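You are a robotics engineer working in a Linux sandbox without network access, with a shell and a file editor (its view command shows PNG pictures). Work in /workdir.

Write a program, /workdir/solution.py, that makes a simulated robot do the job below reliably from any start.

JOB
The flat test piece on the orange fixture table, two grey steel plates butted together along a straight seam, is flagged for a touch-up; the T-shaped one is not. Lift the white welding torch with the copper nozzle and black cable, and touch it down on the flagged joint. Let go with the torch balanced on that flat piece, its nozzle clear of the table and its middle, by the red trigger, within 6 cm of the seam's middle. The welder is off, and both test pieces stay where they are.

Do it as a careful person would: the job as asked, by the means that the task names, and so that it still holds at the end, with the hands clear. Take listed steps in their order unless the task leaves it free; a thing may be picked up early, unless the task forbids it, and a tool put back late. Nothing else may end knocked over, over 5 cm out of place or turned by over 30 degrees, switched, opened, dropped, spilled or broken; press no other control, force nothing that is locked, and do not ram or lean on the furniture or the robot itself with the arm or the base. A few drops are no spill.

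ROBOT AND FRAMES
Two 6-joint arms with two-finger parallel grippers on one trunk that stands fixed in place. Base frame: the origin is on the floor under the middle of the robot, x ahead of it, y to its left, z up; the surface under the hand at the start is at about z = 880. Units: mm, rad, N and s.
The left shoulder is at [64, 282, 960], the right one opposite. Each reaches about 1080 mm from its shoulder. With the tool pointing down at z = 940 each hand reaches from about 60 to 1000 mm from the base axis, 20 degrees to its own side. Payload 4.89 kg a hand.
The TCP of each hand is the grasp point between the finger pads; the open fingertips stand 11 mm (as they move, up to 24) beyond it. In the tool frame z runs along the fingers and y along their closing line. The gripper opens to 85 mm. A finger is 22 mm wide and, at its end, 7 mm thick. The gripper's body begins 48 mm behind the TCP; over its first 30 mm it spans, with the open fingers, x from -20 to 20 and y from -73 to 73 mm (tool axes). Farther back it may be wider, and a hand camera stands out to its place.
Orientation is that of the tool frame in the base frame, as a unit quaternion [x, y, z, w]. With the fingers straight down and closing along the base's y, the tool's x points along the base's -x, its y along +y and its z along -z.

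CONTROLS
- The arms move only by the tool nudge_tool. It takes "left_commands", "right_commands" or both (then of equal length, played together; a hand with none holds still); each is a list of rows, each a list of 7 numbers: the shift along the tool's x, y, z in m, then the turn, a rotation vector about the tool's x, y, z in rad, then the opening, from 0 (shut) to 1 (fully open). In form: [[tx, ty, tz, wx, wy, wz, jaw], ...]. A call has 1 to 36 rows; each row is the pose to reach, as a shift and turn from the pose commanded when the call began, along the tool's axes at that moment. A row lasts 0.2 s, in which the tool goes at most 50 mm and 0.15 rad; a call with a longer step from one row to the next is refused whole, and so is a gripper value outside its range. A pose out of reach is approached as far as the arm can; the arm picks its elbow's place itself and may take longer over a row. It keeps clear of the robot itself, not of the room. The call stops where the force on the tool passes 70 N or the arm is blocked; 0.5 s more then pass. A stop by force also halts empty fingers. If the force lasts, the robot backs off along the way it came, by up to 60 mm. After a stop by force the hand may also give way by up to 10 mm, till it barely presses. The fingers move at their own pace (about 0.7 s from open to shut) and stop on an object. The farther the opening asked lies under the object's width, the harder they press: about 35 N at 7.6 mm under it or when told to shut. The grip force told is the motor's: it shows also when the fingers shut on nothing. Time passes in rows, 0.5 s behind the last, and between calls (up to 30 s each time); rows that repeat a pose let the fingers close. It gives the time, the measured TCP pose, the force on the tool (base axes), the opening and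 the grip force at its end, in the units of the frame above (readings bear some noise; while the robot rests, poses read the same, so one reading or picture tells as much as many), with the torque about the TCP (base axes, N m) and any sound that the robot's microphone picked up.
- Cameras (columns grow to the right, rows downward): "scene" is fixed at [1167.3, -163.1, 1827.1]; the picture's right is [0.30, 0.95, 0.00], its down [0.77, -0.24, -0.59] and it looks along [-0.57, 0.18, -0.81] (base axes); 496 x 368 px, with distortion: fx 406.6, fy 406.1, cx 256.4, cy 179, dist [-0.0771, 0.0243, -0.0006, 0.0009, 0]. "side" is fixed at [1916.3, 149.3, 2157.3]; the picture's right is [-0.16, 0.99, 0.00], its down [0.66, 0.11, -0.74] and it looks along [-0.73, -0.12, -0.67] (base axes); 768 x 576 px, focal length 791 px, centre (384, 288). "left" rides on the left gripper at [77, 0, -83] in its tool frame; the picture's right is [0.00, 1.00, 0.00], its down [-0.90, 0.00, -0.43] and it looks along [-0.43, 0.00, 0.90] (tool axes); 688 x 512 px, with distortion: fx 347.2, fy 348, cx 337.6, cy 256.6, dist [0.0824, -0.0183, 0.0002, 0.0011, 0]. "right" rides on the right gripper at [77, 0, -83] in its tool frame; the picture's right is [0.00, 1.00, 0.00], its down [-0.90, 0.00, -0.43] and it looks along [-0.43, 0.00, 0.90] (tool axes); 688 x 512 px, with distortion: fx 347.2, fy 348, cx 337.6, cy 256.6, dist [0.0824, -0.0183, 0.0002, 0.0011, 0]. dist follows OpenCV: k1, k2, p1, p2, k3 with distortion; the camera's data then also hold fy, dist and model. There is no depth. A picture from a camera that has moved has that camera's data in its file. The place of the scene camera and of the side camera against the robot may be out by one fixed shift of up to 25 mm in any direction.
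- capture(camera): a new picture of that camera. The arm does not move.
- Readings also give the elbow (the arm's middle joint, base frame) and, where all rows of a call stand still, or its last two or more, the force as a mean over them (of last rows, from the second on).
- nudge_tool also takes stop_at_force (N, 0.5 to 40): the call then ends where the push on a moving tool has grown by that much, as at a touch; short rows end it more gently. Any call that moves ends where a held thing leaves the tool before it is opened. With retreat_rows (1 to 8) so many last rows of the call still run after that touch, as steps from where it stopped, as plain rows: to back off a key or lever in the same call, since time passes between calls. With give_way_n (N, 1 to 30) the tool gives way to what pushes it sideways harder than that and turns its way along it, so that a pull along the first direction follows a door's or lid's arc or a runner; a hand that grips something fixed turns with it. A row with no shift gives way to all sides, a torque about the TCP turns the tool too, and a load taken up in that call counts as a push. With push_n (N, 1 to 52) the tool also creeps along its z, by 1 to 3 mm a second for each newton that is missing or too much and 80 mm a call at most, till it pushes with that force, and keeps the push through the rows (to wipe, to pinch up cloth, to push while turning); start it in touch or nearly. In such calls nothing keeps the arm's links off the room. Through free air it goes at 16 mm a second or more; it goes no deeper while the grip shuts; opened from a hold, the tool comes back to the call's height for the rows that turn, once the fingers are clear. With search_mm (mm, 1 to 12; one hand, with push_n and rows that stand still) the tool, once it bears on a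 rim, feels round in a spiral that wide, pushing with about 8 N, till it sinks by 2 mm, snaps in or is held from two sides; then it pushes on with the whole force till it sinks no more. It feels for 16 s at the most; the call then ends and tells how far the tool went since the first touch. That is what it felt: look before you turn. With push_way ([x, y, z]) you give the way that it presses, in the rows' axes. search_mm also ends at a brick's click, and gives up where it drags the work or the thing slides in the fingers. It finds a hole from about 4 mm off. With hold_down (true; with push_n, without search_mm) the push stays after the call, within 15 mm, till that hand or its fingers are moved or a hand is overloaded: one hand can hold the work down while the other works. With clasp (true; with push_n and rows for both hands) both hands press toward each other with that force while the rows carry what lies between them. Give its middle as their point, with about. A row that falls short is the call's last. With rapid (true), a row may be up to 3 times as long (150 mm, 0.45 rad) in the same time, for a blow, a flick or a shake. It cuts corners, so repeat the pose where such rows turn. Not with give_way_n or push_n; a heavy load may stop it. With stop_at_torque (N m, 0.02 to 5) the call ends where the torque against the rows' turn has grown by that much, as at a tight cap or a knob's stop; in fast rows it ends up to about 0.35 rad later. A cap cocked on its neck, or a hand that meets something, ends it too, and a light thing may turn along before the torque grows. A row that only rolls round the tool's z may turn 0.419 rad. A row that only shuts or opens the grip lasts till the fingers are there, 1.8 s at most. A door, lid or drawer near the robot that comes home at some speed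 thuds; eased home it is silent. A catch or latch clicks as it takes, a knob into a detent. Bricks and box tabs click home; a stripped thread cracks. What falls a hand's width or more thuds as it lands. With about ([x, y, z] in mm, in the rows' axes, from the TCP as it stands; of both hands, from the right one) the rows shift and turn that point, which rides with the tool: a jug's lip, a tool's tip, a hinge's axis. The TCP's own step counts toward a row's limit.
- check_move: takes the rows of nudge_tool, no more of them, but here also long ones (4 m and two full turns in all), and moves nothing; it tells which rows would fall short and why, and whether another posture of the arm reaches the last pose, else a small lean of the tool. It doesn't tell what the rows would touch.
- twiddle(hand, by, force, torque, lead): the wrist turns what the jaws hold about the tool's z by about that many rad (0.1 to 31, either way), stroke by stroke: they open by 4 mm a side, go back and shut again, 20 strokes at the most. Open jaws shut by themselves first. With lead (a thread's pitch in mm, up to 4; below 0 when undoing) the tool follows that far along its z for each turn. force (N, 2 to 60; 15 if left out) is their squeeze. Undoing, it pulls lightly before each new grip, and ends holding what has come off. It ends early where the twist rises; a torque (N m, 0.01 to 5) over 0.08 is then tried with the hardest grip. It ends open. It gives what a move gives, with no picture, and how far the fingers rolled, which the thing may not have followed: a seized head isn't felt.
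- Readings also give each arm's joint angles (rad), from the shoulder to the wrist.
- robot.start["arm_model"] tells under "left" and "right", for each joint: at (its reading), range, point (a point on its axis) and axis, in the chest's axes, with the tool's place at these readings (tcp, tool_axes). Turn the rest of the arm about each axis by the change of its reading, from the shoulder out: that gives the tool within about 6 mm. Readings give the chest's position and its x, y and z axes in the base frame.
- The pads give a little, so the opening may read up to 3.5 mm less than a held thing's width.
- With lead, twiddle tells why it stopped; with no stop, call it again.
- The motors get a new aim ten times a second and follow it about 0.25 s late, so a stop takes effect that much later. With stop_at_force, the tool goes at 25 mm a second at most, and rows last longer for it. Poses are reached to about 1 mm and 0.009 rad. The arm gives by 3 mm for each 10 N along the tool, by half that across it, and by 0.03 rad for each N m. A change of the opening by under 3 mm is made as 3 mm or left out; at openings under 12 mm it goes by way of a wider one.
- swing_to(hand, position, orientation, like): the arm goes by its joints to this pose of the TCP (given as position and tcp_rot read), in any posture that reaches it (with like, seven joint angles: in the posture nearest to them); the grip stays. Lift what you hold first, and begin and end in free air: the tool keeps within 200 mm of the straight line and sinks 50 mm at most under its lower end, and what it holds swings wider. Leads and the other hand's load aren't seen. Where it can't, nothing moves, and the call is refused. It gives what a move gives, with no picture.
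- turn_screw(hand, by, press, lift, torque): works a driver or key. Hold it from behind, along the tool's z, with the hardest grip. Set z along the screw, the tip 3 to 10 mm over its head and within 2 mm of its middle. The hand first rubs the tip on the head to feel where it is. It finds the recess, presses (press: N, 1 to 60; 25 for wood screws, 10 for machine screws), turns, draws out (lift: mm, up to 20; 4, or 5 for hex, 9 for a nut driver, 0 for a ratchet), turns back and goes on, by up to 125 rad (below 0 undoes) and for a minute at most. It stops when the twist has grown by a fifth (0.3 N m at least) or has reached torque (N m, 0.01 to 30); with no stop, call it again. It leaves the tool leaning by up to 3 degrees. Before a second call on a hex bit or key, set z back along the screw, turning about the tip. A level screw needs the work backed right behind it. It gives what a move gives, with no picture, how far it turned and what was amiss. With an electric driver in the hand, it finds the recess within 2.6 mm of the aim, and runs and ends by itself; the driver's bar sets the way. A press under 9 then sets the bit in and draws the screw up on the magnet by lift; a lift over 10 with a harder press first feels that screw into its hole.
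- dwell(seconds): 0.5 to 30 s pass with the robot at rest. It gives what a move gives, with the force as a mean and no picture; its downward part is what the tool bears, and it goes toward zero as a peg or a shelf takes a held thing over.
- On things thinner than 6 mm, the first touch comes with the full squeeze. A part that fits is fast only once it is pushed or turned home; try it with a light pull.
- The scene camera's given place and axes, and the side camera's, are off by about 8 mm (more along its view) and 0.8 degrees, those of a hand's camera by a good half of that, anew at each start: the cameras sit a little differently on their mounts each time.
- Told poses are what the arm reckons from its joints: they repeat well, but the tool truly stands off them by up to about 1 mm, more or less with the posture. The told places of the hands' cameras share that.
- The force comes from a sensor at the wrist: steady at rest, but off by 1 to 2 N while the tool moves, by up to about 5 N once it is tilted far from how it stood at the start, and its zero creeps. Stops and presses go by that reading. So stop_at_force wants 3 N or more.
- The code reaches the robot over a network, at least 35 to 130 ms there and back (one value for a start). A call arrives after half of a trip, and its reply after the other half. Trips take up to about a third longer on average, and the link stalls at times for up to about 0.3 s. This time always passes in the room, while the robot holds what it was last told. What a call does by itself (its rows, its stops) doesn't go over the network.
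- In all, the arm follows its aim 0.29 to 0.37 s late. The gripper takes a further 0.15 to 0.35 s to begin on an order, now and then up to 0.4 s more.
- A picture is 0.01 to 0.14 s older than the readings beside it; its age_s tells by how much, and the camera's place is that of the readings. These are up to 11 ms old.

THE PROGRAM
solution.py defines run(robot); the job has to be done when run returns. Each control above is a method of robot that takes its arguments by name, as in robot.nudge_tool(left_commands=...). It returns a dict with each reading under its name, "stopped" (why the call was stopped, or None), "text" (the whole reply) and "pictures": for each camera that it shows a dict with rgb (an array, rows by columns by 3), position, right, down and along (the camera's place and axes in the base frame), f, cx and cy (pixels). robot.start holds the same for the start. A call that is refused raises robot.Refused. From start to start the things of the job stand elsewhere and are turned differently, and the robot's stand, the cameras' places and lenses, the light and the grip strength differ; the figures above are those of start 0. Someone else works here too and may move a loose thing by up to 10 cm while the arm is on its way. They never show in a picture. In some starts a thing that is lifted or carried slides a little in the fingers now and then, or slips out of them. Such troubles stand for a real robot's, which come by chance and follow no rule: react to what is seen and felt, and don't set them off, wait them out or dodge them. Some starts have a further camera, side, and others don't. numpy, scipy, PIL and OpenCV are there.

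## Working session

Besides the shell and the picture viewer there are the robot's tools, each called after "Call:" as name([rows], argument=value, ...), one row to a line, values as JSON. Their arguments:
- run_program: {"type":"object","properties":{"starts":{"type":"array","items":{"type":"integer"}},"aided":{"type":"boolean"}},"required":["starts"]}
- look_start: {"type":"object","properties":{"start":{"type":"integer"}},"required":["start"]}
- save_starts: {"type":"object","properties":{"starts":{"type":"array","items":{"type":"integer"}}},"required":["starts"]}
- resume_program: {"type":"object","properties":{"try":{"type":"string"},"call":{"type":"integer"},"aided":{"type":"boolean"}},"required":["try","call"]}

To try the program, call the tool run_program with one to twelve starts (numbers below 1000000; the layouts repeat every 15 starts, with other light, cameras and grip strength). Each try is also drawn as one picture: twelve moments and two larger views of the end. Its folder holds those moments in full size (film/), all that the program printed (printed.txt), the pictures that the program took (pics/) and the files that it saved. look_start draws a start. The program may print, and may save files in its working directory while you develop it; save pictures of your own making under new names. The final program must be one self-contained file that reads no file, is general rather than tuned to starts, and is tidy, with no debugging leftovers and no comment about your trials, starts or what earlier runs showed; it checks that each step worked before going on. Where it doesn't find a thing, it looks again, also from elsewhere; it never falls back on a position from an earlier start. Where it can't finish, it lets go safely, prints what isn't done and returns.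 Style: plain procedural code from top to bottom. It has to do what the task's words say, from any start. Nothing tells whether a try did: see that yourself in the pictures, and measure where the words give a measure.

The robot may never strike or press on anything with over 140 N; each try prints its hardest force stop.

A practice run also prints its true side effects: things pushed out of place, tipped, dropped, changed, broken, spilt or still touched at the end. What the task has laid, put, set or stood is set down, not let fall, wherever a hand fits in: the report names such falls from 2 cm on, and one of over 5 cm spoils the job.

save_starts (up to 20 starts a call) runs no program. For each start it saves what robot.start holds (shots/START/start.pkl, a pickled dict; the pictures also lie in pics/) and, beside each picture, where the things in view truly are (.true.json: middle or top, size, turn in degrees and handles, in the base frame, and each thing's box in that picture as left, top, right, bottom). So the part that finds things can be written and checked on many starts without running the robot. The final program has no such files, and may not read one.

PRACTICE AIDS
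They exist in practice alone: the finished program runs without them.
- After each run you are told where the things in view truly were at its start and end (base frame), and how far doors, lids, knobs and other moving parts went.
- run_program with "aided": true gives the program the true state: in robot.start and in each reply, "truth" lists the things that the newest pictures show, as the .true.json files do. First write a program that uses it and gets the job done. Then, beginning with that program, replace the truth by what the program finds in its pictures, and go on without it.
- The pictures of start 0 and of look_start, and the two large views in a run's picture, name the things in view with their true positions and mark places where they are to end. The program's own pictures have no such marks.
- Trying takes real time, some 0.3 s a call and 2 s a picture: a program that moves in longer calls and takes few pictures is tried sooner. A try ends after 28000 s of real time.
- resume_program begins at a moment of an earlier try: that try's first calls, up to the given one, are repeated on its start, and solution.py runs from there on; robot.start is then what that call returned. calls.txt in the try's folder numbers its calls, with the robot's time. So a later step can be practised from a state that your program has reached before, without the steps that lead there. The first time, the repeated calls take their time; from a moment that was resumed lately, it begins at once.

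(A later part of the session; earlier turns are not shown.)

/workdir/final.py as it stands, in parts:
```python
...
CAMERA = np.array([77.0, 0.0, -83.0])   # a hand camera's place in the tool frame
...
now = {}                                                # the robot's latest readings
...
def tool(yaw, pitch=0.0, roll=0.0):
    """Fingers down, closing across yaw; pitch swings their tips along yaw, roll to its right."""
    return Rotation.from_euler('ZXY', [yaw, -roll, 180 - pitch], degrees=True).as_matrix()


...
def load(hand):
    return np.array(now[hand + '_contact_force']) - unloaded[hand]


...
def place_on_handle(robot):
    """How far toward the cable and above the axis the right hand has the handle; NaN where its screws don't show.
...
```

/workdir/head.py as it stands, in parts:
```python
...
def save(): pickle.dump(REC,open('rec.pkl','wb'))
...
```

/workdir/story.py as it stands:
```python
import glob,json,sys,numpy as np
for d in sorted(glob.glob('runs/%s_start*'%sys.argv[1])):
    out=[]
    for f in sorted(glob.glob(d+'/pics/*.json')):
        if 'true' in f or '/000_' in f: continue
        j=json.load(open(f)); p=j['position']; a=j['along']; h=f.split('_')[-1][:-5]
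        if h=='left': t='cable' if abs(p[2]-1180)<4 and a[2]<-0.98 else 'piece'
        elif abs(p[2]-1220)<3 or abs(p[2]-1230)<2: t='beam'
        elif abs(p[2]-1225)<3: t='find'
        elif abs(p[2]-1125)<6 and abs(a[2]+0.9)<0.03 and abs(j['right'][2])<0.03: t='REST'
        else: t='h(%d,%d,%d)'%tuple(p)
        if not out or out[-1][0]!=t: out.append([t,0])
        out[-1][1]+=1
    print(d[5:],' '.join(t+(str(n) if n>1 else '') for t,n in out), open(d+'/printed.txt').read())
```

```bash
cd /workdir; cat tslide.py | head -40; head -c 1500 runs/073_start191/calls.txt; echo; ls runs/073_start191/pics | head -60 | tr '\n' ' '; cat runs/073_start191/pics/$(ls runs/073_start191/pics | grep json | sed -n 12p)
```

```text
import sys,glob,json,pickle,time,numpy as np
from PIL import Image
exec(open('final.py').read())
def load_pic(f):
    j={k:np.array(v) if isinstance(v,list) else v for k,v in json.load(open(f)).items()}; j['rgb']=np.array(Image.open(f[:-4]+'png').convert('RGB')); return j
SKIN = np.array([(x, 17 * np.sin(a), 17 * np.cos(a)) for x in np.arange(-70, 56, 2.0) for a in np.linspace(-0.7, 0.7, 13)])
def markings(picture, poses):
    shade = sample(picture, poses[:, None, :3] + SKIN @ torch_axes(poses).transpose(0, 2, 1))[..., 1]
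    shade = np.nan_to_num(shade - np.nanmean(shade, axis=1, keepdims=True))
    return shade / (np.linalg.norm(shade, axis=1, keepdims=True)+1e-6)
def cem(score,guess,spread):
    rng = np.random.default_rng(0)
    mean, cover = np.array(guess, float), np.diag(np.square(spread))
    for gap in np.geomspace(7, 1.5, 16):
        poses = rng.multivariate_normal(mean, cover, 400)
        best = poses[np.argsort(score(poses))[-40:]]
        cover = 0.35 * cover + 0.65 * (best - mean).T @ (best - mean) / len(best)
        mean = best.mean(axis=0)
    return mean, score(mean[None])[0]
for d in sorted(sum([glob.glob(f'runs/{p}*') for p in sys.argv[1:]],[])):
    R=pickle.load(open(d+'/rec.pkl','rb')); fs=sorted(glob.glob(d+'/pics/*_right.json'))[1:]; k=0; T=None; ref=None
    for e in R:
        now.update(e['r'])
        if now.get('right_gripper_width',0)>50: ref=None
        if e['call']!='capture': continue
        if e.get('tag'): T=e['torch']
        if e['args']['camera']!='right': continue
        f=fs[k]; k+=1
        if not holds('right'): continue
        pic=load_pic(f); p,yaw=pose('right')[0],hand_yaw('right'); true=(T['Q'].T@(p-T['H']))[[0,2]] if T else np.zeros(2)*np.nan
        if ref is None: ref=markings(pic,np.array([[*(p-12*UP),yaw,0,0]]))[0]; t0=true; continue
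        t=time.time(); q,m=cem(lambda poses:markings(pic,poses)@ref,[*(p-16*UP),yaw,8,10],[6,6,8,2,5,3])
        print(d[5:],'true',np.round(true-t0,1),'est',np.round(((p-q[:3])@torch_axes(q))[[0,2]]-[0,12],1),'pitch',np.round(T['ypr'][1],1) if T else None,np.round(q[4:],1),round(m,2),round(time.time()-t,1))
1 3.7 s nudge_tool
2 3.8 s capture
3 5.5 s nudge_tool
4 5.5 s capture
5 9.5 s nudge_tool
6 9.6 s capture
7 16.0 s nudge_tool
8 16.1 s capture
9 20.2 s nudge_tool
10 22.1 s nudge_tool
11 23.4 s nudge_tool
12 23.4 s capture
13 25.3 s nudge_tool
14 25.4 s capture
15 28.5 s nudge_tool
16 28.6 s capture
17 30.3 s nudge_tool
18 33.9 s nudge_tool
19 36.3 s nudge_tool
20 36.4 s capture
21 38.4 s nudge_tool
22 39.7 s nudge_tool
23 42.2 s nudge_tool
24 44.2 s nudge_tool
25 44.3 s capture
26 46.2 s nudge_tool
27 46.3 s capture
28 49.4 s nudge_tool
29 49.4 s capture
30 51.2 s nudge_tool
31 54.7 s nudge_tool
32 57.2 s nudge_tool
33 57.2 s capture
34 59.7 s nudge_tool
35 64.0 s nudge_tool
36 64.1 s capture
37 65.6 s nudge_tool
38 66.9 s nudge_tool
39 68.2 s nudge_tool
40 69.4 s nudge_tool
41 70.7 s nudge_tool
42 72.0 s nudge_tool
43 73.3 s nudge_tool
44 74.5 s nudge_tool
45 75.8 s nudge_tool
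46 79.1 s nudge_tool
47 81.3 s nudge_tool
48 83.2 s nudge_tool
49 84.5 s nudge_tool
50 86.6 s nudge_tool
51 89.3 s nudge_tool
52 89.3 s capture
53 91.2 s nudge_tool
54 91.3 s capture
55 95.0 s nudge_tool
56 95.0 s capture
57 96.8 s nudge_tool
58 100.3 s nudge_tool
59 102.8 s nudge_tool
60 102.9 s capture
61 105.2 s nudge_tool
62 107.4 s nudge_tool
63 107.5 s capture
64 109.2 s nudge_tool
65 110.5 s nudge_tool
66 111.8 s nudge_tool
67 113.0 s nudge_tool
68 114.3 s nudge_tool
69 115.6 s nudge_tool
70 116.9 s nudge_tool
71 118.2 s nudge_tool
72 121.3 s nudge_tool
73 123.8 s nudge_tool
74 125.7 s nudge_too
000_left.json 000_left.png 000_right.json 000_right.png 000_scene.json 000_scene.png 000_side.json 000_side.png 002_right.json 002_right.png 005_left.json 005_left.png 007_left.json 007_left.png 010_left.json 010_left.png 015_right.json 015_right.png 017_right.json 017_right.png 020_right.json 020_right.png 025_right.json 025_right.png 031_right.json 031_right.png 034_right.json 034_right.png 036_right.json 036_right.png 041_right.json 041_right.png 045_right.json 045_right.png 066_right.json 066_right.png 068_right.json 068_right.png 071_right.json 071_right.png 076_right.json 076_right.png 080_right.json 080_right.png 098_right.json 098_right.png 100_right.json 100_right.png 103_right.json 103_right.png 108_right.json 108_right.png 111_right.json 111_right.png 130_right.json 130_right.png 132_right.json 132_right.png 135_right.json 135_right.png {"position": [893.7, -271.6, 954.3], "right": [-0.9708, 0.1724, -0.1667], "down": [0.0033, 0.7045, 0.7097], "along": [0.2398, 0.6884, -0.6846], "f": 347.2, "cx": 337.6, "cy": 256.6, "fy": 348.0, "dist": [0.0824, -0.0183, 0.0002, 0.0011, 0], "model": "radial", "age_s": 0.051}
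```

```bash
cd /workdir; cat > offslide.py <<'E'
import sys,glob,json,numpy as np
from PIL import Image
exec(open('final.py').read())
def load_pic(f):
    j={k:np.array(v) if isinstance(v,list) else v for k,v in json.load(open(f)).items()}; j['rgb']=np.array(Image.open(f[:-4]+'png').convert('RGB')); return j
d=sys.argv[1]
p0=load_pic(d+'/pics/000_right.json'); C0=np.array([p0['right'],p0['down'],p0['along']]).T; R0=tool(0); M=R0.T@C0
for f in sorted(glob.glob(d+'/pics/*_right.json'))[1:]:
    p=load_pic(f); R=np.array([p['right'],p['down'],p['along']]).T@np.linalg.inv(M); pos=p['position']-R@CAMERA
    if pos[2]>1015: continue
    now['right_position']=pos; now['right_tcp_rot']=Rotation.from_matrix(R).as_quat()
    snap=lambda r,h:p
    print(f[-14:-5],pos.round(),place_on_handle(None).round(1))
E
python3 offslide.py runs/073_start191; python3 - <<'E'
from PIL import Image
w=Image.new('RGB',(1376,1024))
for i,n in enumerate(['076','080','108','111']): w.paste(Image.open(f'/workdir/runs/073_start191/pics/{n}_right.png'),(688*(i%2),512*(i//2)))
w.resize((1100,818)).save('/workdir/pics/s191.png')
E
```

```text
020_right [ 881. -233. 1014.] [40.7 13.3]
025_right [ 920. -173.  904.] [-2.2 19.4]
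041_right [ 929. -164.  904.] [-0.9 16.9]
045_right [ 744.   19. 1004.] [ 5.9 23. ]
076_right [750.  35. 973.] [-3.5 19.8]
080_right [ 767.   19. 1005.] [ 0.8 27.4]
108_right [752.  36. 974.] [-3.4 20.6]
111_right [ 767.   19. 1004.] [ 6.  26.9]
139_right [750.  36. 975.] [-2.8 20.8]
143_right [ 765.   20. 1005.] [ 5.9 27.4]
170_right [749.  36. 973.] [-3.6 20. ]
174_right [ 767.   19. 1004.] [ 2.1 30.1]
199_right [752.  35. 974.] [-3.7 20. ]
202_right [ 768.   19. 1005.] [ 4.6 26. ]
229_right [750.  36. 975.] [-3.5 20.8]
232_right [ 767.   19. 1004.] [ 4.8 32.6]
257_right [750.  35. 973.] [-3.8 20.4]
260_right [ 767.   19. 1004.] [ 2.4 24.2]
274_right [ 493.  298. 1001.] [ 2. 28.]
```

View /workdir/pics/s191.png

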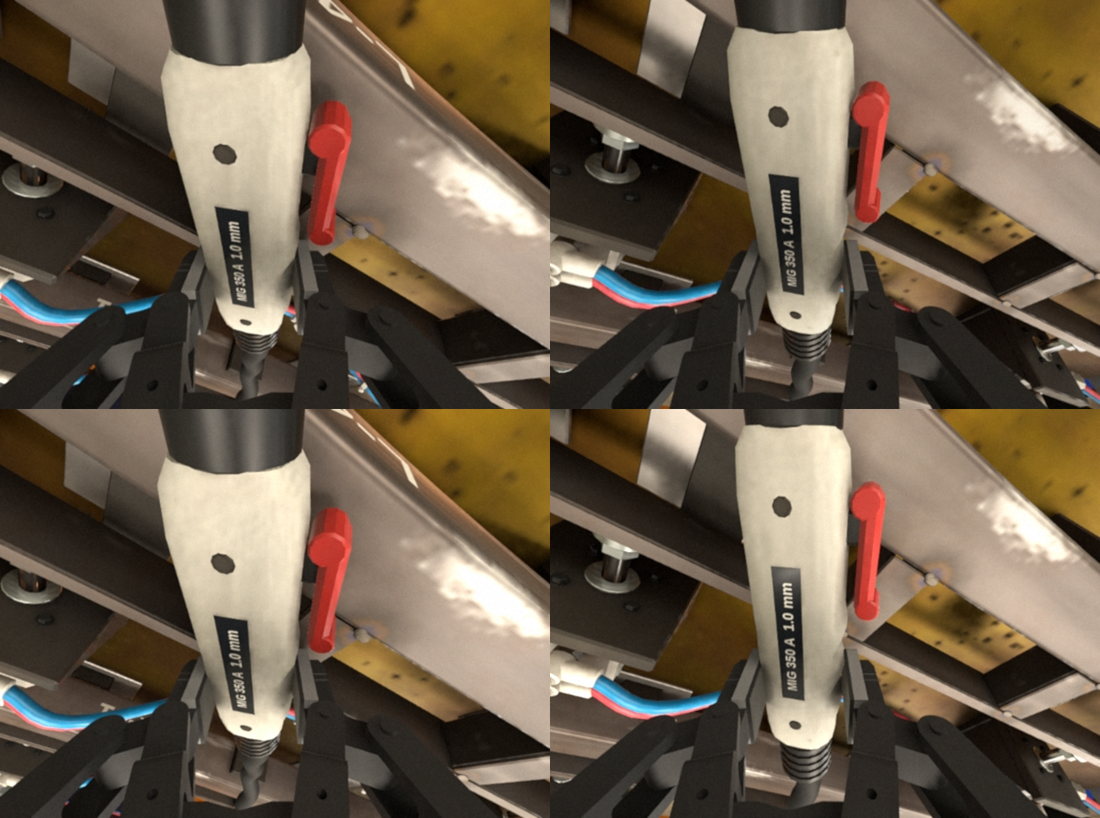

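Call:
run_program(starts=[193,194,195,196,197,198,199,214])

```text
start 193: the program ran to its end; ended at 202 s after 106 calls; force stops 0; side effects: none; picture: runs/074_start193/film.png
truly, at the start (base frame, mm): welding torch middle [869.0, -163.0, 896.0], turned -50.0 degrees; butt joint test piece middle [503.0, 180.0, 884.0], turned -20.0 degrees; clamp piston rod middle [540.0, -385.0, 968.0], slid to -0.1 (shut -4.0, open 50.0); toggle clamp arm middle [631.0, -385.0, 1013.0], turned to -0.1 degrees (shut -3.0, open 78.0); steel beam workpiece middle [721.0, 265.0, 925.0], turned -90.0 degrees; clamp valve lever middle [309.0, -256.0, 848.0], turned to 50.0 degrees (shut -50.0, open 50.0); side pusher valve lever middle [309.0, -101.0, 848.0], turned to 50.0 degrees (shut -50.0, open 50.0); T-joint test piece middle [495.0, 440.0, 902.0], turned -90.0 degrees; welding torch nozzle middle [834.0, -303.0, 896.0], turned -50.0 degrees; side pusher pad middle [807.0, 15.0, 930.0], slid to 1.0 (shut -22.0, open 3.0); end pusher valve lever middle [309.0, -449.0, 848.0], turned to -50.0 degrees (shut -50.0, open 50.0); welding torch trigger middle [880.0, -125.0, 896.0], slid to -0.0 (shut 0.0, open 4.0); side pusher pad middle [807.0, -465.0, 930.0], slid to 1.0 (shut -22.0, open 3.0); clamp piston rod middle [890.0, -385.0, 968.0], slid to -0.1 (shut -4.0, open 50.0)
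truly, at the end (base frame, mm): welding torch middle [482.0, 177.0, 904.0], turned -60.0 degrees; butt joint test piece middle [503.0, 180.0, 884.0], turned -20.0 degrees; welding torch trigger middle [499.0, 213.0, 905.0], slid to -0.0 (shut 0.0, open 4.0); welding torch nozzle middle [423.0, 45.0, 902.0], turned -60.0 degrees; toggle clamp arm middle [631.0, 845.0, 1013.0], turned to -0.1 degrees (shut -3.0, open 78.0); clamp piston rod middle [540.0, 845.0, 968.0], slid to -0.1 (shut -4.0, open 50.0); steel beam workpiece middle [721.0, 265.0, 925.0], turned -90.0 degrees; T-joint test piece middle [495.0, 440.0, 902.0], turned -90.0 degrees; side pusher pad middle [807.0, 475.0, 930.0], slid to 1.0 (shut -22.0, open 3.0); side pusher valve lever middle [309.0, -101.0, 848.0], turned to 50.0 degrees (shut -50.0, open 50.0); side pusher pad middle [807.0, 15.0, 930.0], slid to 1.0 (shut -22.0, open 3.0)
truly, parts that move: clamp piston rod slides from -4 (shut) to 50 (open) mm: -0.1 at the start, -0.1 to -0.1 on the way, -0.1 at the end; toggle clamp arm turns from -3 (shut) to 78 (open) degrees: -0.1 at the start, -0.1 to -0.1 on the way, -0.1 at the end; clamp valve lever turns from -50 (shut) to 50 (open) degrees: 50 at the start, 50 to 50 on the way, 50 at the end; side pusher valve lever turns from -50 (shut) to 50 (open) degrees: 50 at the start, 50 to 50 on the way, 50 at the end; side pusher pad slides from -22 (shut) to 3 (open) mm: 1 at the start, 0.9 to 1 on the way, 1 at the end; end pusher valve lever turns from -50 (shut) to 50 (open) degrees: -50 at the start, -50 to -50 on the way, -50 at the end; welding torch trigger slides from 0 (shut) to 4 (open) mm: -0 at the start, -0 to -0 on the way, -0 at the end; toggle clamp arm turns from -3 (shut)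 to 78 (open) degrees: -0.1 at the start, -0.1 to -0.1 on the way, -0.1 at the end

start 194: the program ran to its end; ended at 145 s after 72 calls; force stops 0; side effects: none; picture: runs/074_start194/film.png
truly, at the start (base frame, mm): welding torch middle [869.0, -214.0, 896.0], turned -50.0 degrees; butt joint test piece middle [481.0, 28.0, 884.0], turned 21.0 degrees; toggle clamp arm middle [630.0, -435.0, 1013.0], turned to -0.1 degrees (shut -3.0, open 78.0); steel beam workpiece middle [722.0, 215.0, 925.0], turned -90.0 degrees; clamp piston rod middle [540.0, -435.0, 968.0], slid to -0.1 (shut -4.0, open 50.0); side pusher pad middle [807.0, -35.0, 930.0], slid to 1.0 (shut -22.0, open 3.0); T-joint test piece middle [495.0, 390.0, 902.0], turned -90.0 degrees; clamp valve lever middle [309.0, -306.0, 848.0], turned to 50.0 degrees (shut -50.0, open 50.0); side pusher valve lever middle [309.0, -151.0, 848.0], turned to 50.0 degrees (shut -50.0, open 50.0); welding torch nozzle middle [834.0, -353.0, 896.0], turned -50.0 degrees; welding torch trigger middle [880.0, -175.0, 896.0], slid to -0.0 (shut 0.0, open 4.0); clamp piston rod middle [890.0, -435.0, 968.0], slid to -0.1 (shut -4.0, open 50.0); side pusher pad middle [807.0, 425.0, 930.0], slid to 1.0 (shut -22.0, open 3.0); side pusher pad middle [807.0, -515.0, 930.0], slid to 1.0 (shut -22.0, open 3.0)
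truly, at the end (base frame, mm): welding torch middle [463.0, 39.0, 904.0], turned -64.0 degrees; butt joint test piece middle [481.0, 28.0, 884.0], turned 21.0 degrees; welding torch trigger middle [482.0, 74.0, 905.0], slid to -0.0 (shut 0.0, open 4.0); welding torch nozzle middle [395.0, -88.0, 903.0], turned -64.0 degrees; toggle clamp arm middle [631.0, 795.0, 1013.0], turned to -0.1 degrees (shut -3.0, open 78.0); clamp piston rod middle [540.0, 795.0, 968.0], slid to -0.1 (shut -4.0, open 50.0); side pusher valve lever middle [309.0, -151.0, 848.0], turned to 50.0 degrees (shut -50.0, open 50.0); side pusher pad middle [807.0, 425.0, 930.0], slid to 1.0 (shut -22.0, open 3.0); steel beam workpiece middle [722.0, 215.0, 925.0], turned -90.0 degrees; T-joint test piece middle [495.0, 390.0, 902.0], turned -90.0 degrees; clamp piston rod middle [890.0, 795.0, 968.0], slid to -0.1 (shut -4.0, open 50.0); side pusher pad middle [807.0, 870.0, 930.0], slid to 1.0 (shut -22.0, open 3.0); clamp valve lever middle [309.0, -306.0, 848.0], turned to 50.0 degrees (shut -50.0, open 50.0); side pusher pad middle [807.0, -35.0, 930.0], slid to 1.0 (shut -22.0, open 3.0)
truly, parts that move: toggle clamp arm turns from -3 (shut) to 78 (open) degrees: -0.1 at the start, -0.1 to -0.1 on the way, -0.1 at the end; clamp piston rod slides from -4 (shut) to 50 (open) mm: -0.1 at the start, -0.1 to -0.1 on the way, -0.1 at the end; side pusher pad slides from -22 (shut) to 3 (open) mm: 1 at the start, 0.9 to 1 on the way, 1 at the end; clamp valve lever turns from -50 (shut) to 50 (open) degrees: 50 at the start, 50 to 50 on the way, 50 at the end; side pusher valve lever turns from -50 (shut) to 50 (open) degrees: 50 at the start, 50 to 50 on the way, 50 at the end; welding torch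 trigger slides from 0 (shut) to 4 (open) mm: -0 at the start, -0 to -0 on the way, -0 at the end; toggle clamp arm turns from -3 (shut) to 78 (open) degrees: -0.1 at the start, -0.1 to -0.1 on the way, -0.1 at the end; toggle clamp arm turns from -3 (shut) to 78 (open) degrees: -0.1 at the start, -0.1 to -0.1 on the way, -0.1 at the end

start 195: the program ran to its end; ended at 128 s after 61 calls; force stops 0; side effects: none; picture: runs/074_start195/film.png
truly, at the start (base frame, mm): welding torch middle [869.0, -163.0, 896.0], turned -50.0 degrees; butt joint test piece middle [447.0, 124.0, 884.0], turned 12.0 degrees; toggle clamp arm middle [631.0, -385.0, 1013.0], turned to -0.1 degrees (shut -3.0, open 78.0); clamp piston rod middle [540.0, -385.0, 968.0], slid to -0.1 (shut -4.0, open 50.0); side pusher pad middle [807.0, -465.0, 930.0], slid to 1.0 (shut -22.0, open 3.0); steel beam workpiece middle [721.0, 265.0, 925.0], turned -90.0 degrees; clamp piston rod middle [890.0, -385.0, 968.0], slid to -0.1 (shut -4.0, open 50.0); welding torch nozzle middle [834.0, -303.0, 896.0], turned -50.0 degrees; T-joint test piece middle [495.0, 440.0, 902.0], turned -90.0 degrees; side pusher pad middle [765.0, -598.0, 930.0], slid to 0.9 (shut -22.0, open 3.0); toggle clamp arm middle [981.0, -385.0, 1013.0], turned to -0.1 degrees (shut -3.0, open 78.0); end pusher pad middle [687.0, -665.0, 929.0], slid to 0.8 (shut -22.0, open 3.0); welding torch trigger middle [880.0, -125.0, 896.0], slid to -0.0 (shut 0.0, open 4.0); clamp valve lever middle [309.0, -256.0, 848.0], turned to 50.0 degrees (shut -50.0, open 50.0); end pusher valve lever middle [309.0, -449.0, 848.0], turned to -50.0 degrees (shut -50.0, open 50.0)
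truly, at the end (base frame, mm): welding torch middle [434.0, 133.0, 904.0], turned -68.0 degrees; butt joint test piece middle [447.0, 124.0, 884.0], turned 12.0 degrees; welding torch trigger middle [456.0, 165.0, 904.0], slid to -0.0 (shut 0.0, open 4.0); welding torch nozzle middle [356.0, 11.0, 904.0], turned -68.0 degrees; toggle clamp arm middle [631.0, 845.0, 1013.0], turned to -0.1 degrees (shut -3.0, open 78.0); clamp piston rod middle [540.0, 845.0, 968.0], slid to -0.1 (shut -4.0, open 50.0); side pusher valve lever middle [309.0, -101.0, 848.0], turned to 50.0 degrees (shut -50.0, open 50.0); side pusher pad middle [807.0, 475.0, 930.0], slid to 1.0 (shut -22.0, open 3.0); T-joint test piece middle [495.0, 440.0, 902.0], turned -90.0 degrees; steel beam workpiece middle [721.0, 265.0, 925.0], turned -90.0 degrees; clamp piston rod middle [890.0, 845.0, 968.0], slid to -0.1 (shut -4.0, open 50.0)
truly, parts that move: toggle clamp arm turns from -3 (shut) to 78 (open) degrees: -0.1 at the start, -0.1 to -0.1 on the way, -0.1 at the end; clamp piston rod slides from -4 (shut) to 50 (open) mm: -0.1 at the start, -0.1 to -0.1 on the way, -0.1 at the end; side pusher pad slides from -22 (shut) to 3 (open) mm: 1 at the start, 0.9 to 1 on the way, 1 at the end; toggle clamp arm turns from -3 (shut) to 78 (open) degrees: -0.1 at the start, -0.1 to -0.1 on the way, -0.1 at the end; end pusher pad slides from -22 (shut) to 3 (open) mm: 0.8 at the start, 0.8 to 0.8 on the way, 0.8 at the end; welding torch trigger slides from 0 (shut) to 4 (open) mm: -0 at the start, -0 to -0 on the way, -0 at the end; clamp valve lever turns from -50 (shut) to 50 (open) degrees: 50 at the start, 50 to 50 on the way, 50 at the end; end pusher valve lever turns from -50 (shut) to 50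 (open) degrees: -50 at the start, -50 to -50 on the way, -50 at the end

start 196: the program ran to its end; ended at 154 s after 80 calls; force stops 0; side effects: none; picture: runs/074_start196/film.png
truly, at the start (base frame, mm): welding torch middle [819.0, -163.0, 896.0], turned -50.0 degrees; butt joint test piece middle [501.0, 199.0, 884.0], turned -34.0 degrees; steel beam workpiece middle [672.0, 265.0, 925.0], turned -90.0 degrees; toggle clamp arm middle [581.0, -385.0, 1013.0], turned to -0.1 degrees (shut -3.0, open 78.0); clamp piston rod middle [490.0, -385.0, 968.0], slid to -0.1 (shut -4.0, open 50.0); T-joint test piece middle [445.0, 440.0, 902.0], turned -90.0 degrees; side pusher pad middle [757.0, 15.0, 930.0], slid to 1.0 (shut -22.0, open 3.0); welding torch nozzle middle [784.0, -303.0, 896.0], turned -50.0 degrees; side pusher pad middle [757.0, 475.0, 930.0], slid to 1.0 (shut -22.0, open 3.0); clamp piston rod middle [840.0, -385.0, 968.0], slid to -0.1 (shut -4.0, open 50.0); welding torch trigger middle [830.0, -125.0, 896.0], slid to -0.0 (shut 0.0, open 4.0); clamp valve lever middle [259.0, -256.0, 848.0], turned to 50.0 degrees (shut -50.0, open 50.0); side pusher pad middle [757.0, -465.0, 930.0], slid to 1.0 (shut -22.0, open 3.0); side pusher valve lever middle [259.0, -101.0, 848.0], turned to 50.0 degrees (shut -50.0, open 50.0)
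truly, at the end (base frame, mm): welding torch middle [482.0, 198.0, 902.0], turned -50.0 degrees; butt joint test piece middle [501.0, 199.0, 884.0], turned -34.0 degrees; welding torch trigger middle [493.0, 236.0, 903.0], slid to -0.0 (shut 0.0, open 4.0); welding torch nozzle middle [447.0, 58.0, 898.0], turned -50.0 degrees; toggle clamp arm middle [581.0, 845.0, 1013.0], turned to -0.1 degrees (shut -3.0, open 78.0); steel beam workpiece middle [672.0, 265.0, 925.0], turned -90.0 degrees; clamp piston rod middle [490.0, 845.0, 968.0], slid to -0.1 (shut -4.0, open 50.0); side pusher pad middle [757.0, 475.0, 930.0], slid to 1.0 (shut -22.0, open 3.0); T-joint test piece middle [445.0, 440.0, 902.0], turned -90.0 degrees; clamp piston rod middle [840.0, 845.0, 968.0], slid to -0.1 (shut -4.0, open 50.0); side pusher pad middle [757.0, 15.0, 930.0], slid to 1.0 (shut -22.0, open 3.0); side pusher valve lever middle [259.0, -101.0, 848.0], turned to 50.0 degrees (shut -50.0, open 50.0); side pusher pad middle [757.0, 920.0, 930.0], slid to 1.0 (shut -22.0, open 3.0); toggle clamp arm middle [931.0, 845.0, 1013.0], turned to -0.1 degrees (shut -3.0, open 78.0)
truly, parts that move: toggle clamp arm turns from -3 (shut) to 78 (open) degrees: -0.1 at the start, -0.1 to -0.1 on the way, -0.1 at the end; clamp piston rod slides from -4 (shut) to 50 (open) mm: -0.1 at the start, -0.1 to -0.1 on the way, -0.1 at the end; side pusher pad slides from -22 (shut) to 3 (open) mm: 1 at the start, 0.8 to 1 on the way, 1 at the end; welding torch trigger slides from 0 (shut) to 4 (open) mm: -0 at the start, -0 to -0 on the way, -0 at the end; clamp valve lever turns from -50 (shut) to 50 (open) degrees: 50 at the start, 50 to 50 on the way, 50 at the end; side pusher valve lever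 turns from -50 (shut) to 50 (open) degrees: 50 at the start, 50 to 50 on the way, 50 at the end; toggle clamp arm turns from -3 (shut) to 78 (open) degrees: -0.1 at the start, -0.1 to -0.1 on the way, -0.1 at the end; toggle clamp arm turns from -3 (shut) to 78 (open) degrees: -0.1 at the start, -0.1 to -0.1 on the way, -0.1 at the end

start 197: the program ran to its end; ended at 207 s after 108 calls; force stops 0; side effects: none; picture: runs/074_start197/film.png
truly, at the start (base frame, mm): welding torch middle [869.0, -214.0, 896.0], turned -50.0 degrees; butt joint test piece middle [545.0, 58.0, 884.0], turned -132.0 degrees; toggle clamp arm middle [630.0, -435.0, 1013.0], turned to -0.1 degrees (shut -3.0, open 78.0); clamp piston rod middle [540.0, -435.0, 968.0], slid to -0.1 (shut -4.0, open 50.0); steel beam workpiece middle [722.0, 215.0, 925.0], turned -90.0 degrees; T-joint test piece middle [495.0, 390.0, 902.0], turned -90.0 degrees; welding torch nozzle middle [834.0, -353.0, 896.0], turned -50.0 degrees; side pusher pad middle [807.0, -515.0, 930.0], slid to 1.0 (shut -22.0, open 3.0); clamp piston rod middle [890.0, -435.0, 968.0], slid to -0.1 (shut -4.0, open 50.0); side pusher pad middle [807.0, 425.0, 930.0], slid to 1.0 (shut -22.0, open 3.0); toggle clamp arm middle [980.0, -435.0, 1013.0], turned to -0.1 degrees (shut -3.0, open 78.0); welding torch trigger middle [880.0, -175.0, 896.0], slid to -0.0 (shut 0.0, open 4.0); side pusher pad middle [765.0, -648.0, 930.0], slid to 0.9 (shut -22.0, open 3.0); side pusher pad middle [807.0, -35.0, 930.0], slid to 1.0 (shut -22.0, open 3.0); end pusher pad middle [687.0, -715.0, 929.0], slid to 0.8 (shut -22.0, open 3.0); clamp valve lever middle [309.0, -306.0, 848.0], turned to 50.0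 degrees (shut -50.0, open 50.0)
truly, at the end (base frame, mm): welding torch middle [527.0, 56.0, 904.0], turned -51.0 degrees; butt joint test piece middle [545.0, 58.0, 884.0], turned -132.0 degrees; welding torch trigger middle [539.0, 94.0, 905.0], slid to -0.0 (shut 0.0, open 4.0); welding torch nozzle middle [489.0, -84.0, 903.0], turned -51.0 degrees; toggle clamp arm middle [631.0, 795.0, 1013.0], turned to -0.1 degrees (shut -3.0, open 78.0); clamp piston rod middle [540.0, 795.0, 968.0], slid to -0.1 (shut -4.0, open 50.0); steel beam workpiece middle [722.0, 215.0, 925.0], turned -90.0 degrees; side pusher valve lever middle [309.0, -151.0, 848.0], turned to 50.0 degrees (shut -50.0, open 50.0); side pusher pad middle [807.0, -35.0, 930.0], slid to 1.0 (shut -22.0, open 3.0); side pusher pad middle [807.0, 425.0, 930.0], slid to 1.0 (shut -22.0, open 3.0); T-joint test piece middle [495.0, 390.0, 902.0], turned -90.0 degrees
truly, parts that move: toggle clamp arm turns from -3 (shut) to 78 (open) degrees: -0.1 at the start, -0.1 to -0.1 on the way, -0.1 at the end; clamp piston rod slides from -4 (shut) to 50 (open) mm: -0.1 at the start, -0.1 to -0.1 on the way, -0.1 at the end; side pusher pad slides from -22 (shut) to 3 (open) mm: 1 at the start, 0.9 to 1 on the way, 1 at the end; toggle clamp arm turns from -3 (shut) to 78 (open) degrees: -0.1 at the start, -0.1 to -0.1 on the way, -0.1 at the end; welding torch trigger slides from 0 (shut) to 4 (open) mm: -0 at the start, -0 to -0 on the way, -0 at the end; end pusher pad slides from -22 (shut) to 3 (open) mm: 0.8 at the start, 0.8 to 0.8 on the way, 0.8 at the end; clamp valve lever turns from -50 (shut) to 50 (open) degrees: 50 at the start, 50 to 50 on the way, 50 at the end; side pusher valve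 lever turns from -50 (shut) to 50 (open) degrees: 50 at the start, 50 to 50 on the way, 50 at the end

start 198: the program ran to its end; ended at 124 s after 61 calls; force stops 0; side effects: none; picture: runs/074_start198/film.png
truly, at the start (base frame, mm): welding torch middle [869.0, -264.0, 896.0], turned -50.0 degrees; butt joint test piece middle [508.0, -63.0, 884.0], turned 33.0 degrees; toggle clamp arm middle [630.0, -485.0, 1013.0], turned to -0.1 degrees (shut -3.0, open 78.0); clamp piston rod middle [540.0, -485.0, 968.0], slid to -0.1 (shut -4.0, open 50.0); steel beam workpiece middle [722.0, 165.0, 925.0], turned -90.0 degrees; T-joint test piece middle [495.0, 340.0, 902.0], turned -90.0 degrees; clamp valve lever middle [309.0, -356.0, 848.0], turned to 50.0 degrees (shut -50.0, open 50.0); side pusher pad middle [807.0, -85.0, 930.0], slid to 1.0 (shut -22.0, open 3.0); welding torch nozzle middle [834.0, -403.0, 896.0], turned -50.0 degrees; side pusher valve lever middle [309.0, -201.0, 848.0], turned to 50.0 degrees (shut -50.0, open 50.0); clamp piston rod middle [890.0, -485.0, 968.0], slid to -0.1 (shut -4.0, open 50.0); end pusher valve lever middle [309.0, -549.0, 848.0], turned to -50.0 degrees (shut -50.0, open 50.0); side pusher pad middle [807.0, 375.0, 930.0], slid to 1.0 (shut -22.0, open 3.0); welding torch trigger middle [880.0, -225.0, 896.0], slid to -0.0 (shut 0.0, open 4.0); side pusher pad middle [765.0, -698.0, 930.0], slid to 0.9 (shut -22.0, open 3.0)
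truly, at the end (base frame, mm): welding torch middle [487.0, -47.0, 904.0], turned -59.0 degrees; butt joint test piece middle [508.0, -63.0, 884.0], turned 33.0 degrees; welding torch trigger middle [503.0, -11.0, 904.0], slid to -0.0 (shut 0.0, open 4.0); toggle clamp arm middle [631.0, 745.0, 1013.0], turned to -0.1 degrees (shut -3.0, open 78.0); welding torch nozzle middle [430.0, -180.0, 904.0], turned -59.0 degrees; clamp piston rod middle [540.0, 745.0, 968.0], slid to -0.1 (shut -4.0, open 50.0); side pusher valve lever middle [309.0, -201.0, 848.0], turned to 50.0 degrees (shut -50.0, open 50.0); steel beam workpiece middle [722.0, 165.0, 925.0], turned -90.0 degrees; clamp valve lever middle [309.0, -356.0, 848.0], turned to 50.0 degrees (shut -50.0, open 50.0); side pusher pad middle [807.0, -85.0, 930.0], slid to 1.0 (shut -22.0, open 3.0); side pusher pad middle [807.0, 375.0, 930.0], slid to 1.0 (shut -22.0, open 3.0); T-joint test piece middle [495.0, 340.0, 902.0], turned -90.0 degrees
truly, parts that move: toggle clamp arm turns from -3 (shut) to 78 (open) degrees: -0.1 at the start, -0.1 to -0.1 on the way, -0.1 at the end; clamp piston rod slides from -4 (shut) to 50 (open) mm: -0.1 at the start, -0.1 to -0.1 on the way, -0.1 at the end; clamp valve lever turns from -50 (shut) to 50 (open) degrees: 50 at the start, 50 to 50 on the way, 50 at the end; side pusher pad slides from -22 (shut) to 3 (open) mm: 1 at the start, 0.9 to 1 on the way, 1 at the end; side pusher valve lever turns from -50 (shut) to 50 (open) degrees: 50 at the start, 50 to 50 on the way, 50 at the end; end pusher valve lever turns from -50 (shut) to 50 (open) degrees: -50 at the start, -50 to -50 on the way, -50 at the end; welding torch trigger slides from 0 (shut) to 4 (open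) mm: -0 at the start, -0 to -0 on the way, -0 at the end; toggle clamp arm turns from -3 (shut) to 78 (open) degrees: -0.1 at the start, -0.1 to -0.1 on the way, -0.1 at the end

start 199: the program ran to its end; ended at 283 s after 146 calls; force stops 0; side effects: none; picture: runs/074_start199/film.png
truly, at the start (base frame, mm): welding torch middle [819.0, -263.0, 896.0], turned -50.0 degrees; butt joint test piece middle [398.0, -45.0, 884.0], turned -132.0 degrees; toggle clamp arm middle [581.0, -485.0, 1013.0], turned to -0.1 degrees (shut -3.0, open 78.0); clamp piston rod middle [490.0, -485.0, 968.0], slid to -0.1 (shut -4.0, open 50.0); steel beam workpiece middle [671.0, 165.0, 925.0], turned -90.0 degrees; T-joint test piece middle [445.0, 340.0, 902.0], turned -90.0 degrees; side pusher pad middle [757.0, -85.0, 930.0], slid to 1.0 (shut -22.0, open 3.0); clamp valve lever middle [259.0, -356.0, 848.0], turned to 50.0 degrees (shut -50.0, open 50.0); side pusher valve lever middle [259.0, -201.0, 848.0], turned to 50.0 degrees (shut -50.0, open 50.0)
truly, at the end (base frame, mm): welding torch middle [377.0, -51.0, 902.0], turned -61.0 degrees; butt joint test piece middle [398.0, -45.0, 884.0], turned -132.0 degrees; welding torch trigger middle [395.0, -15.0, 903.0], slid to -0.0 (shut 0.0, open 4.0); toggle clamp arm middle [581.0, 745.0, 1013.0], turned to -0.1 degrees (shut -3.0, open 78.0); welding torch nozzle middle [315.0, -181.0, 901.0], turned -61.0 degrees; clamp piston rod middle [490.0, 745.0, 968.0], slid to -0.1 (shut -4.0, open 50.0); side pusher valve lever middle [259.0, -201.0, 848.0], turned to 50.0 degrees (shut -50.0, open 50.0); side pusher pad middle [757.0, 375.0, 930.0], slid to 1.0 (shut -22.0, open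 3.0); clamp valve lever middle [259.0, -356.0, 848.0], turned to 50.0 degrees (shut -50.0, open 50.0); steel beam workpiece middle [671.0, 165.0, 925.0], turned -90.0 degrees; T-joint test piece middle [445.0, 340.0, 902.0], turned -90.0 degrees
truly, parts that move: toggle clamp arm turns from -3 (shut) to 78 (open) degrees: -0.1 at the start, -0.1 to -0.1 on the way, -0.1 at the end; clamp piston rod slides from -4 (shut) to 50 (open) mm: -0.1 at the start, -0.1 to -0.1 on the way, -0.1 at the end; side pusher pad slides from -22 (shut) to 3 (open) mm: 1 at the start, 0.9 to 1 on the way, 1 at the end; clamp valve lever turns from -50 (shut) to 50 (open) degrees: 50 at the start, 50 to 50 on the way, 50 at the end; side pusher valve lever turns from -50 (shut) to 50 (open) degrees: 50 at the start, 50 to 50 on the way, 50 at the end; toggle clamp arm turns from -3 (shut) to 78 (open) degrees: -0.1 at the start, -0.1 to -0.1 on the way, -0.1 at the end; welding torch trigger slides from 0 (shut) to 4 (open) mm: -0 at the start, -0 to -0 on the way, -0 at the end; toggle clamp arm turns from -3 (shut) to 78 (open) degrees: -0.1 at the start, -0.1 to -0.1 on the way, -0.1 at the end

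start 214: the program ran to its end; ended at 120 s after 61 calls; force stops 0; side effects: none; picture: runs/074_start214/film.png
truly, at the start (base frame, mm): welding torch middle [819.0, -263.0, 896.0], turned -50.0 degrees; butt joint test piece middle [398.0, -45.0, 884.0], turned -132.0 degrees; toggle clamp arm middle [580.0, -485.0, 1013.0], turned to -0.1 degrees (shut -3.0, open 78.0); clamp piston rod middle [490.0, -485.0, 968.0], slid to -0.1 (shut -4.0, open 50.0); side pusher pad middle [757.0, -565.0, 930.0], slid to 1.0 (shut -22.0, open 3.0); clamp piston rod middle [840.0, -485.0, 968.0], slid to -0.1 (shut -4.0, open 50.0); welding torch nozzle middle [784.0, -403.0, 896.0], turned -50.0 degrees; steel beam workpiece middle [672.0, 165.0, 925.0], turned -90.0 degrees; side pusher pad middle [715.0, -698.0, 930.0], slid to 0.9 (shut -22.0, open 3.0); end pusher pad middle [637.0, -765.0, 929.0], slid to 0.8 (shut -22.0, open 3.0); toggle clamp arm middle [930.0, -485.0, 1013.0], turned to -0.1 degrees (shut -3.0, open 78.0); side pusher pad middle [757.0, -85.0, 930.0], slid to 1.0 (shut -22.0, open 3.0); T-joint test piece middle [445.0, 340.0, 902.0], turned -90.0 degrees; welding torch trigger middle [830.0, -225.0, 896.0], slid to -0.0 (shut 0.0, open 4.0); end pusher valve lever middle [259.0, -549.0, 848.0], turned to -50.0 degrees (shut -50.0, open 50.0); clamp valve lever middle [259.0, -356.0, 848.0], turned to 50.0 degrees (shut -50.0, open 50.0)
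truly, at the end (base frame, mm): welding torch middle [397.0, -12.0, 905.0], turned -66.0 degrees; butt joint test piece middle [398.0, -45.0, 884.0], turned -132.0 degrees; welding torch nozzle middle [324.0, -136.0, 909.0], turned -66.0 degrees; toggle clamp arm middle [581.0, 745.0, 1013.0], turned to -0.1 degrees (shut -3.0, open 78.0); welding torch trigger middle [418.0, 22.0, 904.0], slid to -0.0 (shut 0.0, open 4.0); clamp piston rod middle [490.0, 745.0, 968.0], slid to -0.1 (shut -4.0, open 50.0); side pusher valve lever middle [259.0, -201.0, 848.0], turned to 50.0 degrees (shut -50.0, open 50.0); side pusher pad middle [757.0, 375.0, 930.0], slid to 1.0 (shut -22.0, open 3.0); clamp valve lever middle [259.0, -356.0, 848.0], turned to 50.0 degrees (shut -50.0, open 50.0); steel beam workpiece middle [672.0, 165.0, 925.0], turned -90.0 degrees; T-joint test piece middle [445.0, 340.0, 902.0], turned -90.0 degrees
truly, parts that move: toggle clamp arm turns from -3 (shut) to 78 (open) degrees: -0.1 at the start, -0.1 to -0.1 on the way, -0.1 at the end; clamp piston rod slides from -4 (shut) to 50 (open) mm: -0.1 at the start, -0.1 to -0.1 on the way, -0.1 at the end; side pusher pad slides from -22 (shut) to 3 (open) mm: 1 at the start, 0.9 to 1 on the way, 1 at the end; end pusher pad slides from -22 (shut) to 3 (open) mm: 0.8 at the start, 0.8 to 0.8 on the way, 0.8 at the end; toggle clamp arm turns from -3 (shut) to 78 (open) degrees: -0.1 at the start, -0.1 to -0.1 on the way, -0.1 at the end; welding torch trigger slides from 0 (shut) to 4 (open) mm: -0 at the start, -0 to -0 on the way, -0 at the end; end pusher valve lever turns from -50 (shut) to 50 (open) degrees: -50 at the start, -50 to -50 on the way, -50 at the end; clamp valve lever turns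 from -50 (shut) to 50 (open) degrees: 50 at the start, 50 to 50 on the way, 50 at the end
```

```bash
cd /workdir; python3 story.py 074; cat runs/07[34]*/printed.txt
```

```text
074_start193 beam piece3 find2 h(862,-220,1095) h(890,-174,958) h(651,-37,1065) find2 h(599,-26,1166) h(658,-15,1029) h(667,-37,1066) find4 h(583,-20,1167) h(640,-13,1027) h(658,-35,1067) piece3 h(462,260,1059) REST2 
074_start194 beam piece3 find2 h(859,-277,1095) h(887,-230,962) find2 h(875,-279,1097) h(900,-232,960) h(655,-36,1066) piece3 h(456,130,1060) REST2 
074_start195 beam piece3 find2 h(862,-230,1095) h(887,-182,956) h(651,-37,1066) piece3 h(417,214,1059) REST2 
074_start196 beam piece3 find2 h(800,-230,1095) h(830,-183,958) h(587,-37,1066) find2 h(538,-33,1166) h(595,-11,1034) h(601,-35,1066) piece3 h(466,274,1062) REST2 
074_start197 beam piece3 find2 h(863,-277,1095) h(890,-229,961) find2 h(859,-268,1096) h(887,-224,958) h(659,-39,1065) find2 h(602,-26,1163) h(658,-14,1028) find2 h(615,-42,1166) h(668,-27,1028) h(671,-36,1066) piece3 h(522,156,1060) REST2 
074_start198 beam piece3 find2 h(857,-332,1096) h(886,-286,957) h(645,-38,1066) piece4 h(485,41,1061) REST2 
074_start199 beam piece3 find2 h(805,-326,1096) h(833,-276,959) find2 h(796,-317,1103) h(828,-275,955) h(598,-36,1067) piece4 h(375,63,1061) piece7 h(377,58,1061) REST2 find2 h(351,-95,1101) h(392,-49,969) piece4 h(375,47,1060) REST2 
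074_start214 beam piece3 find2 h(811,-327,1095) h(839,-281,954) h(594,-38,1066) piece4 h(378,64,1060) REST2 
```

View /workdir/runs/074_start199/film.png

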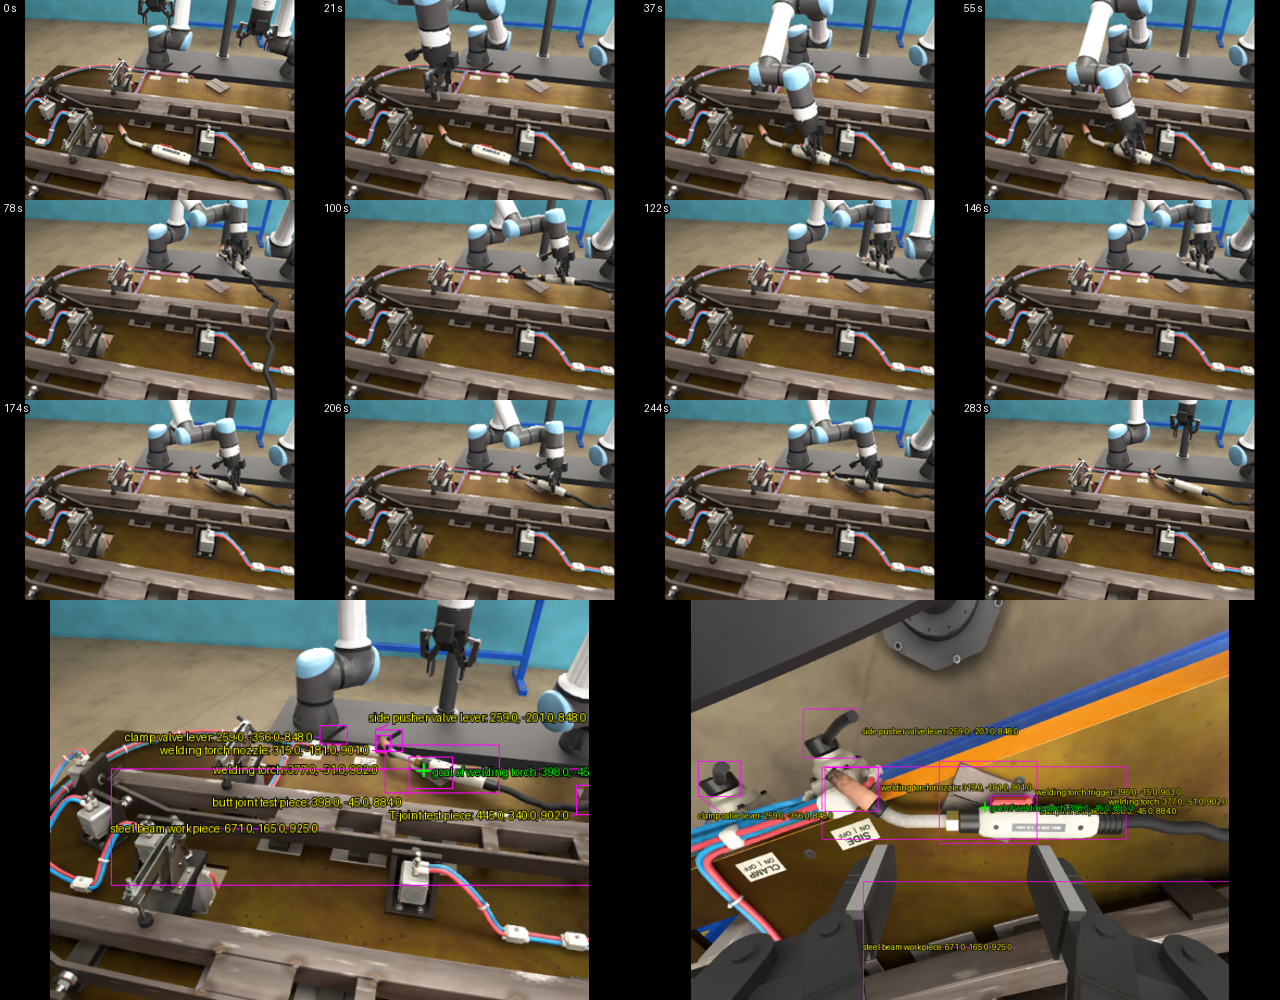

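```bash
cd /workdir; python3 - <<'E'
from PIL import Image, ImageDraw
import glob
ds=sorted(glob.glob('runs/07[34]_*')); w=Image.new('RGB',(4*400,4*230))
for i,d in enumerate(ds):
    fs=sorted(glob.glob(d+'/pics/*_right.png')); import json
    import numpy as np
    # the farther of the two closing views
    cand=fs[-2:]; f=max(cand,key=lambda f:json.load(open(f[:-3]+'json'))['position'][0])
    im=Image.open(f).crop((0,0,688,396)).resize((400,230)); ImageDraw.Draw(im).text((4,4),d[-3:],fill=(0,255,0)); w.paste(im,(400*(i%4),230*(i//4)))
w.save('pics/ends.png')
E
cmp final.py solution.py && echo same; grep -nE "open\(|import|print|truth|start [0-9]" solution.py
```

```text
same
2:import cv2
3:import numpy as np
4:from scipy.ndimage import maximum_filter, median_filter
5:from scipy.spatial.transform import Rotation
602:    print('Not done: the torch is not resting on the flat piece as asked, since', faults[-1])
609:        print('Not done: the hands are not clear, since', trouble)
```

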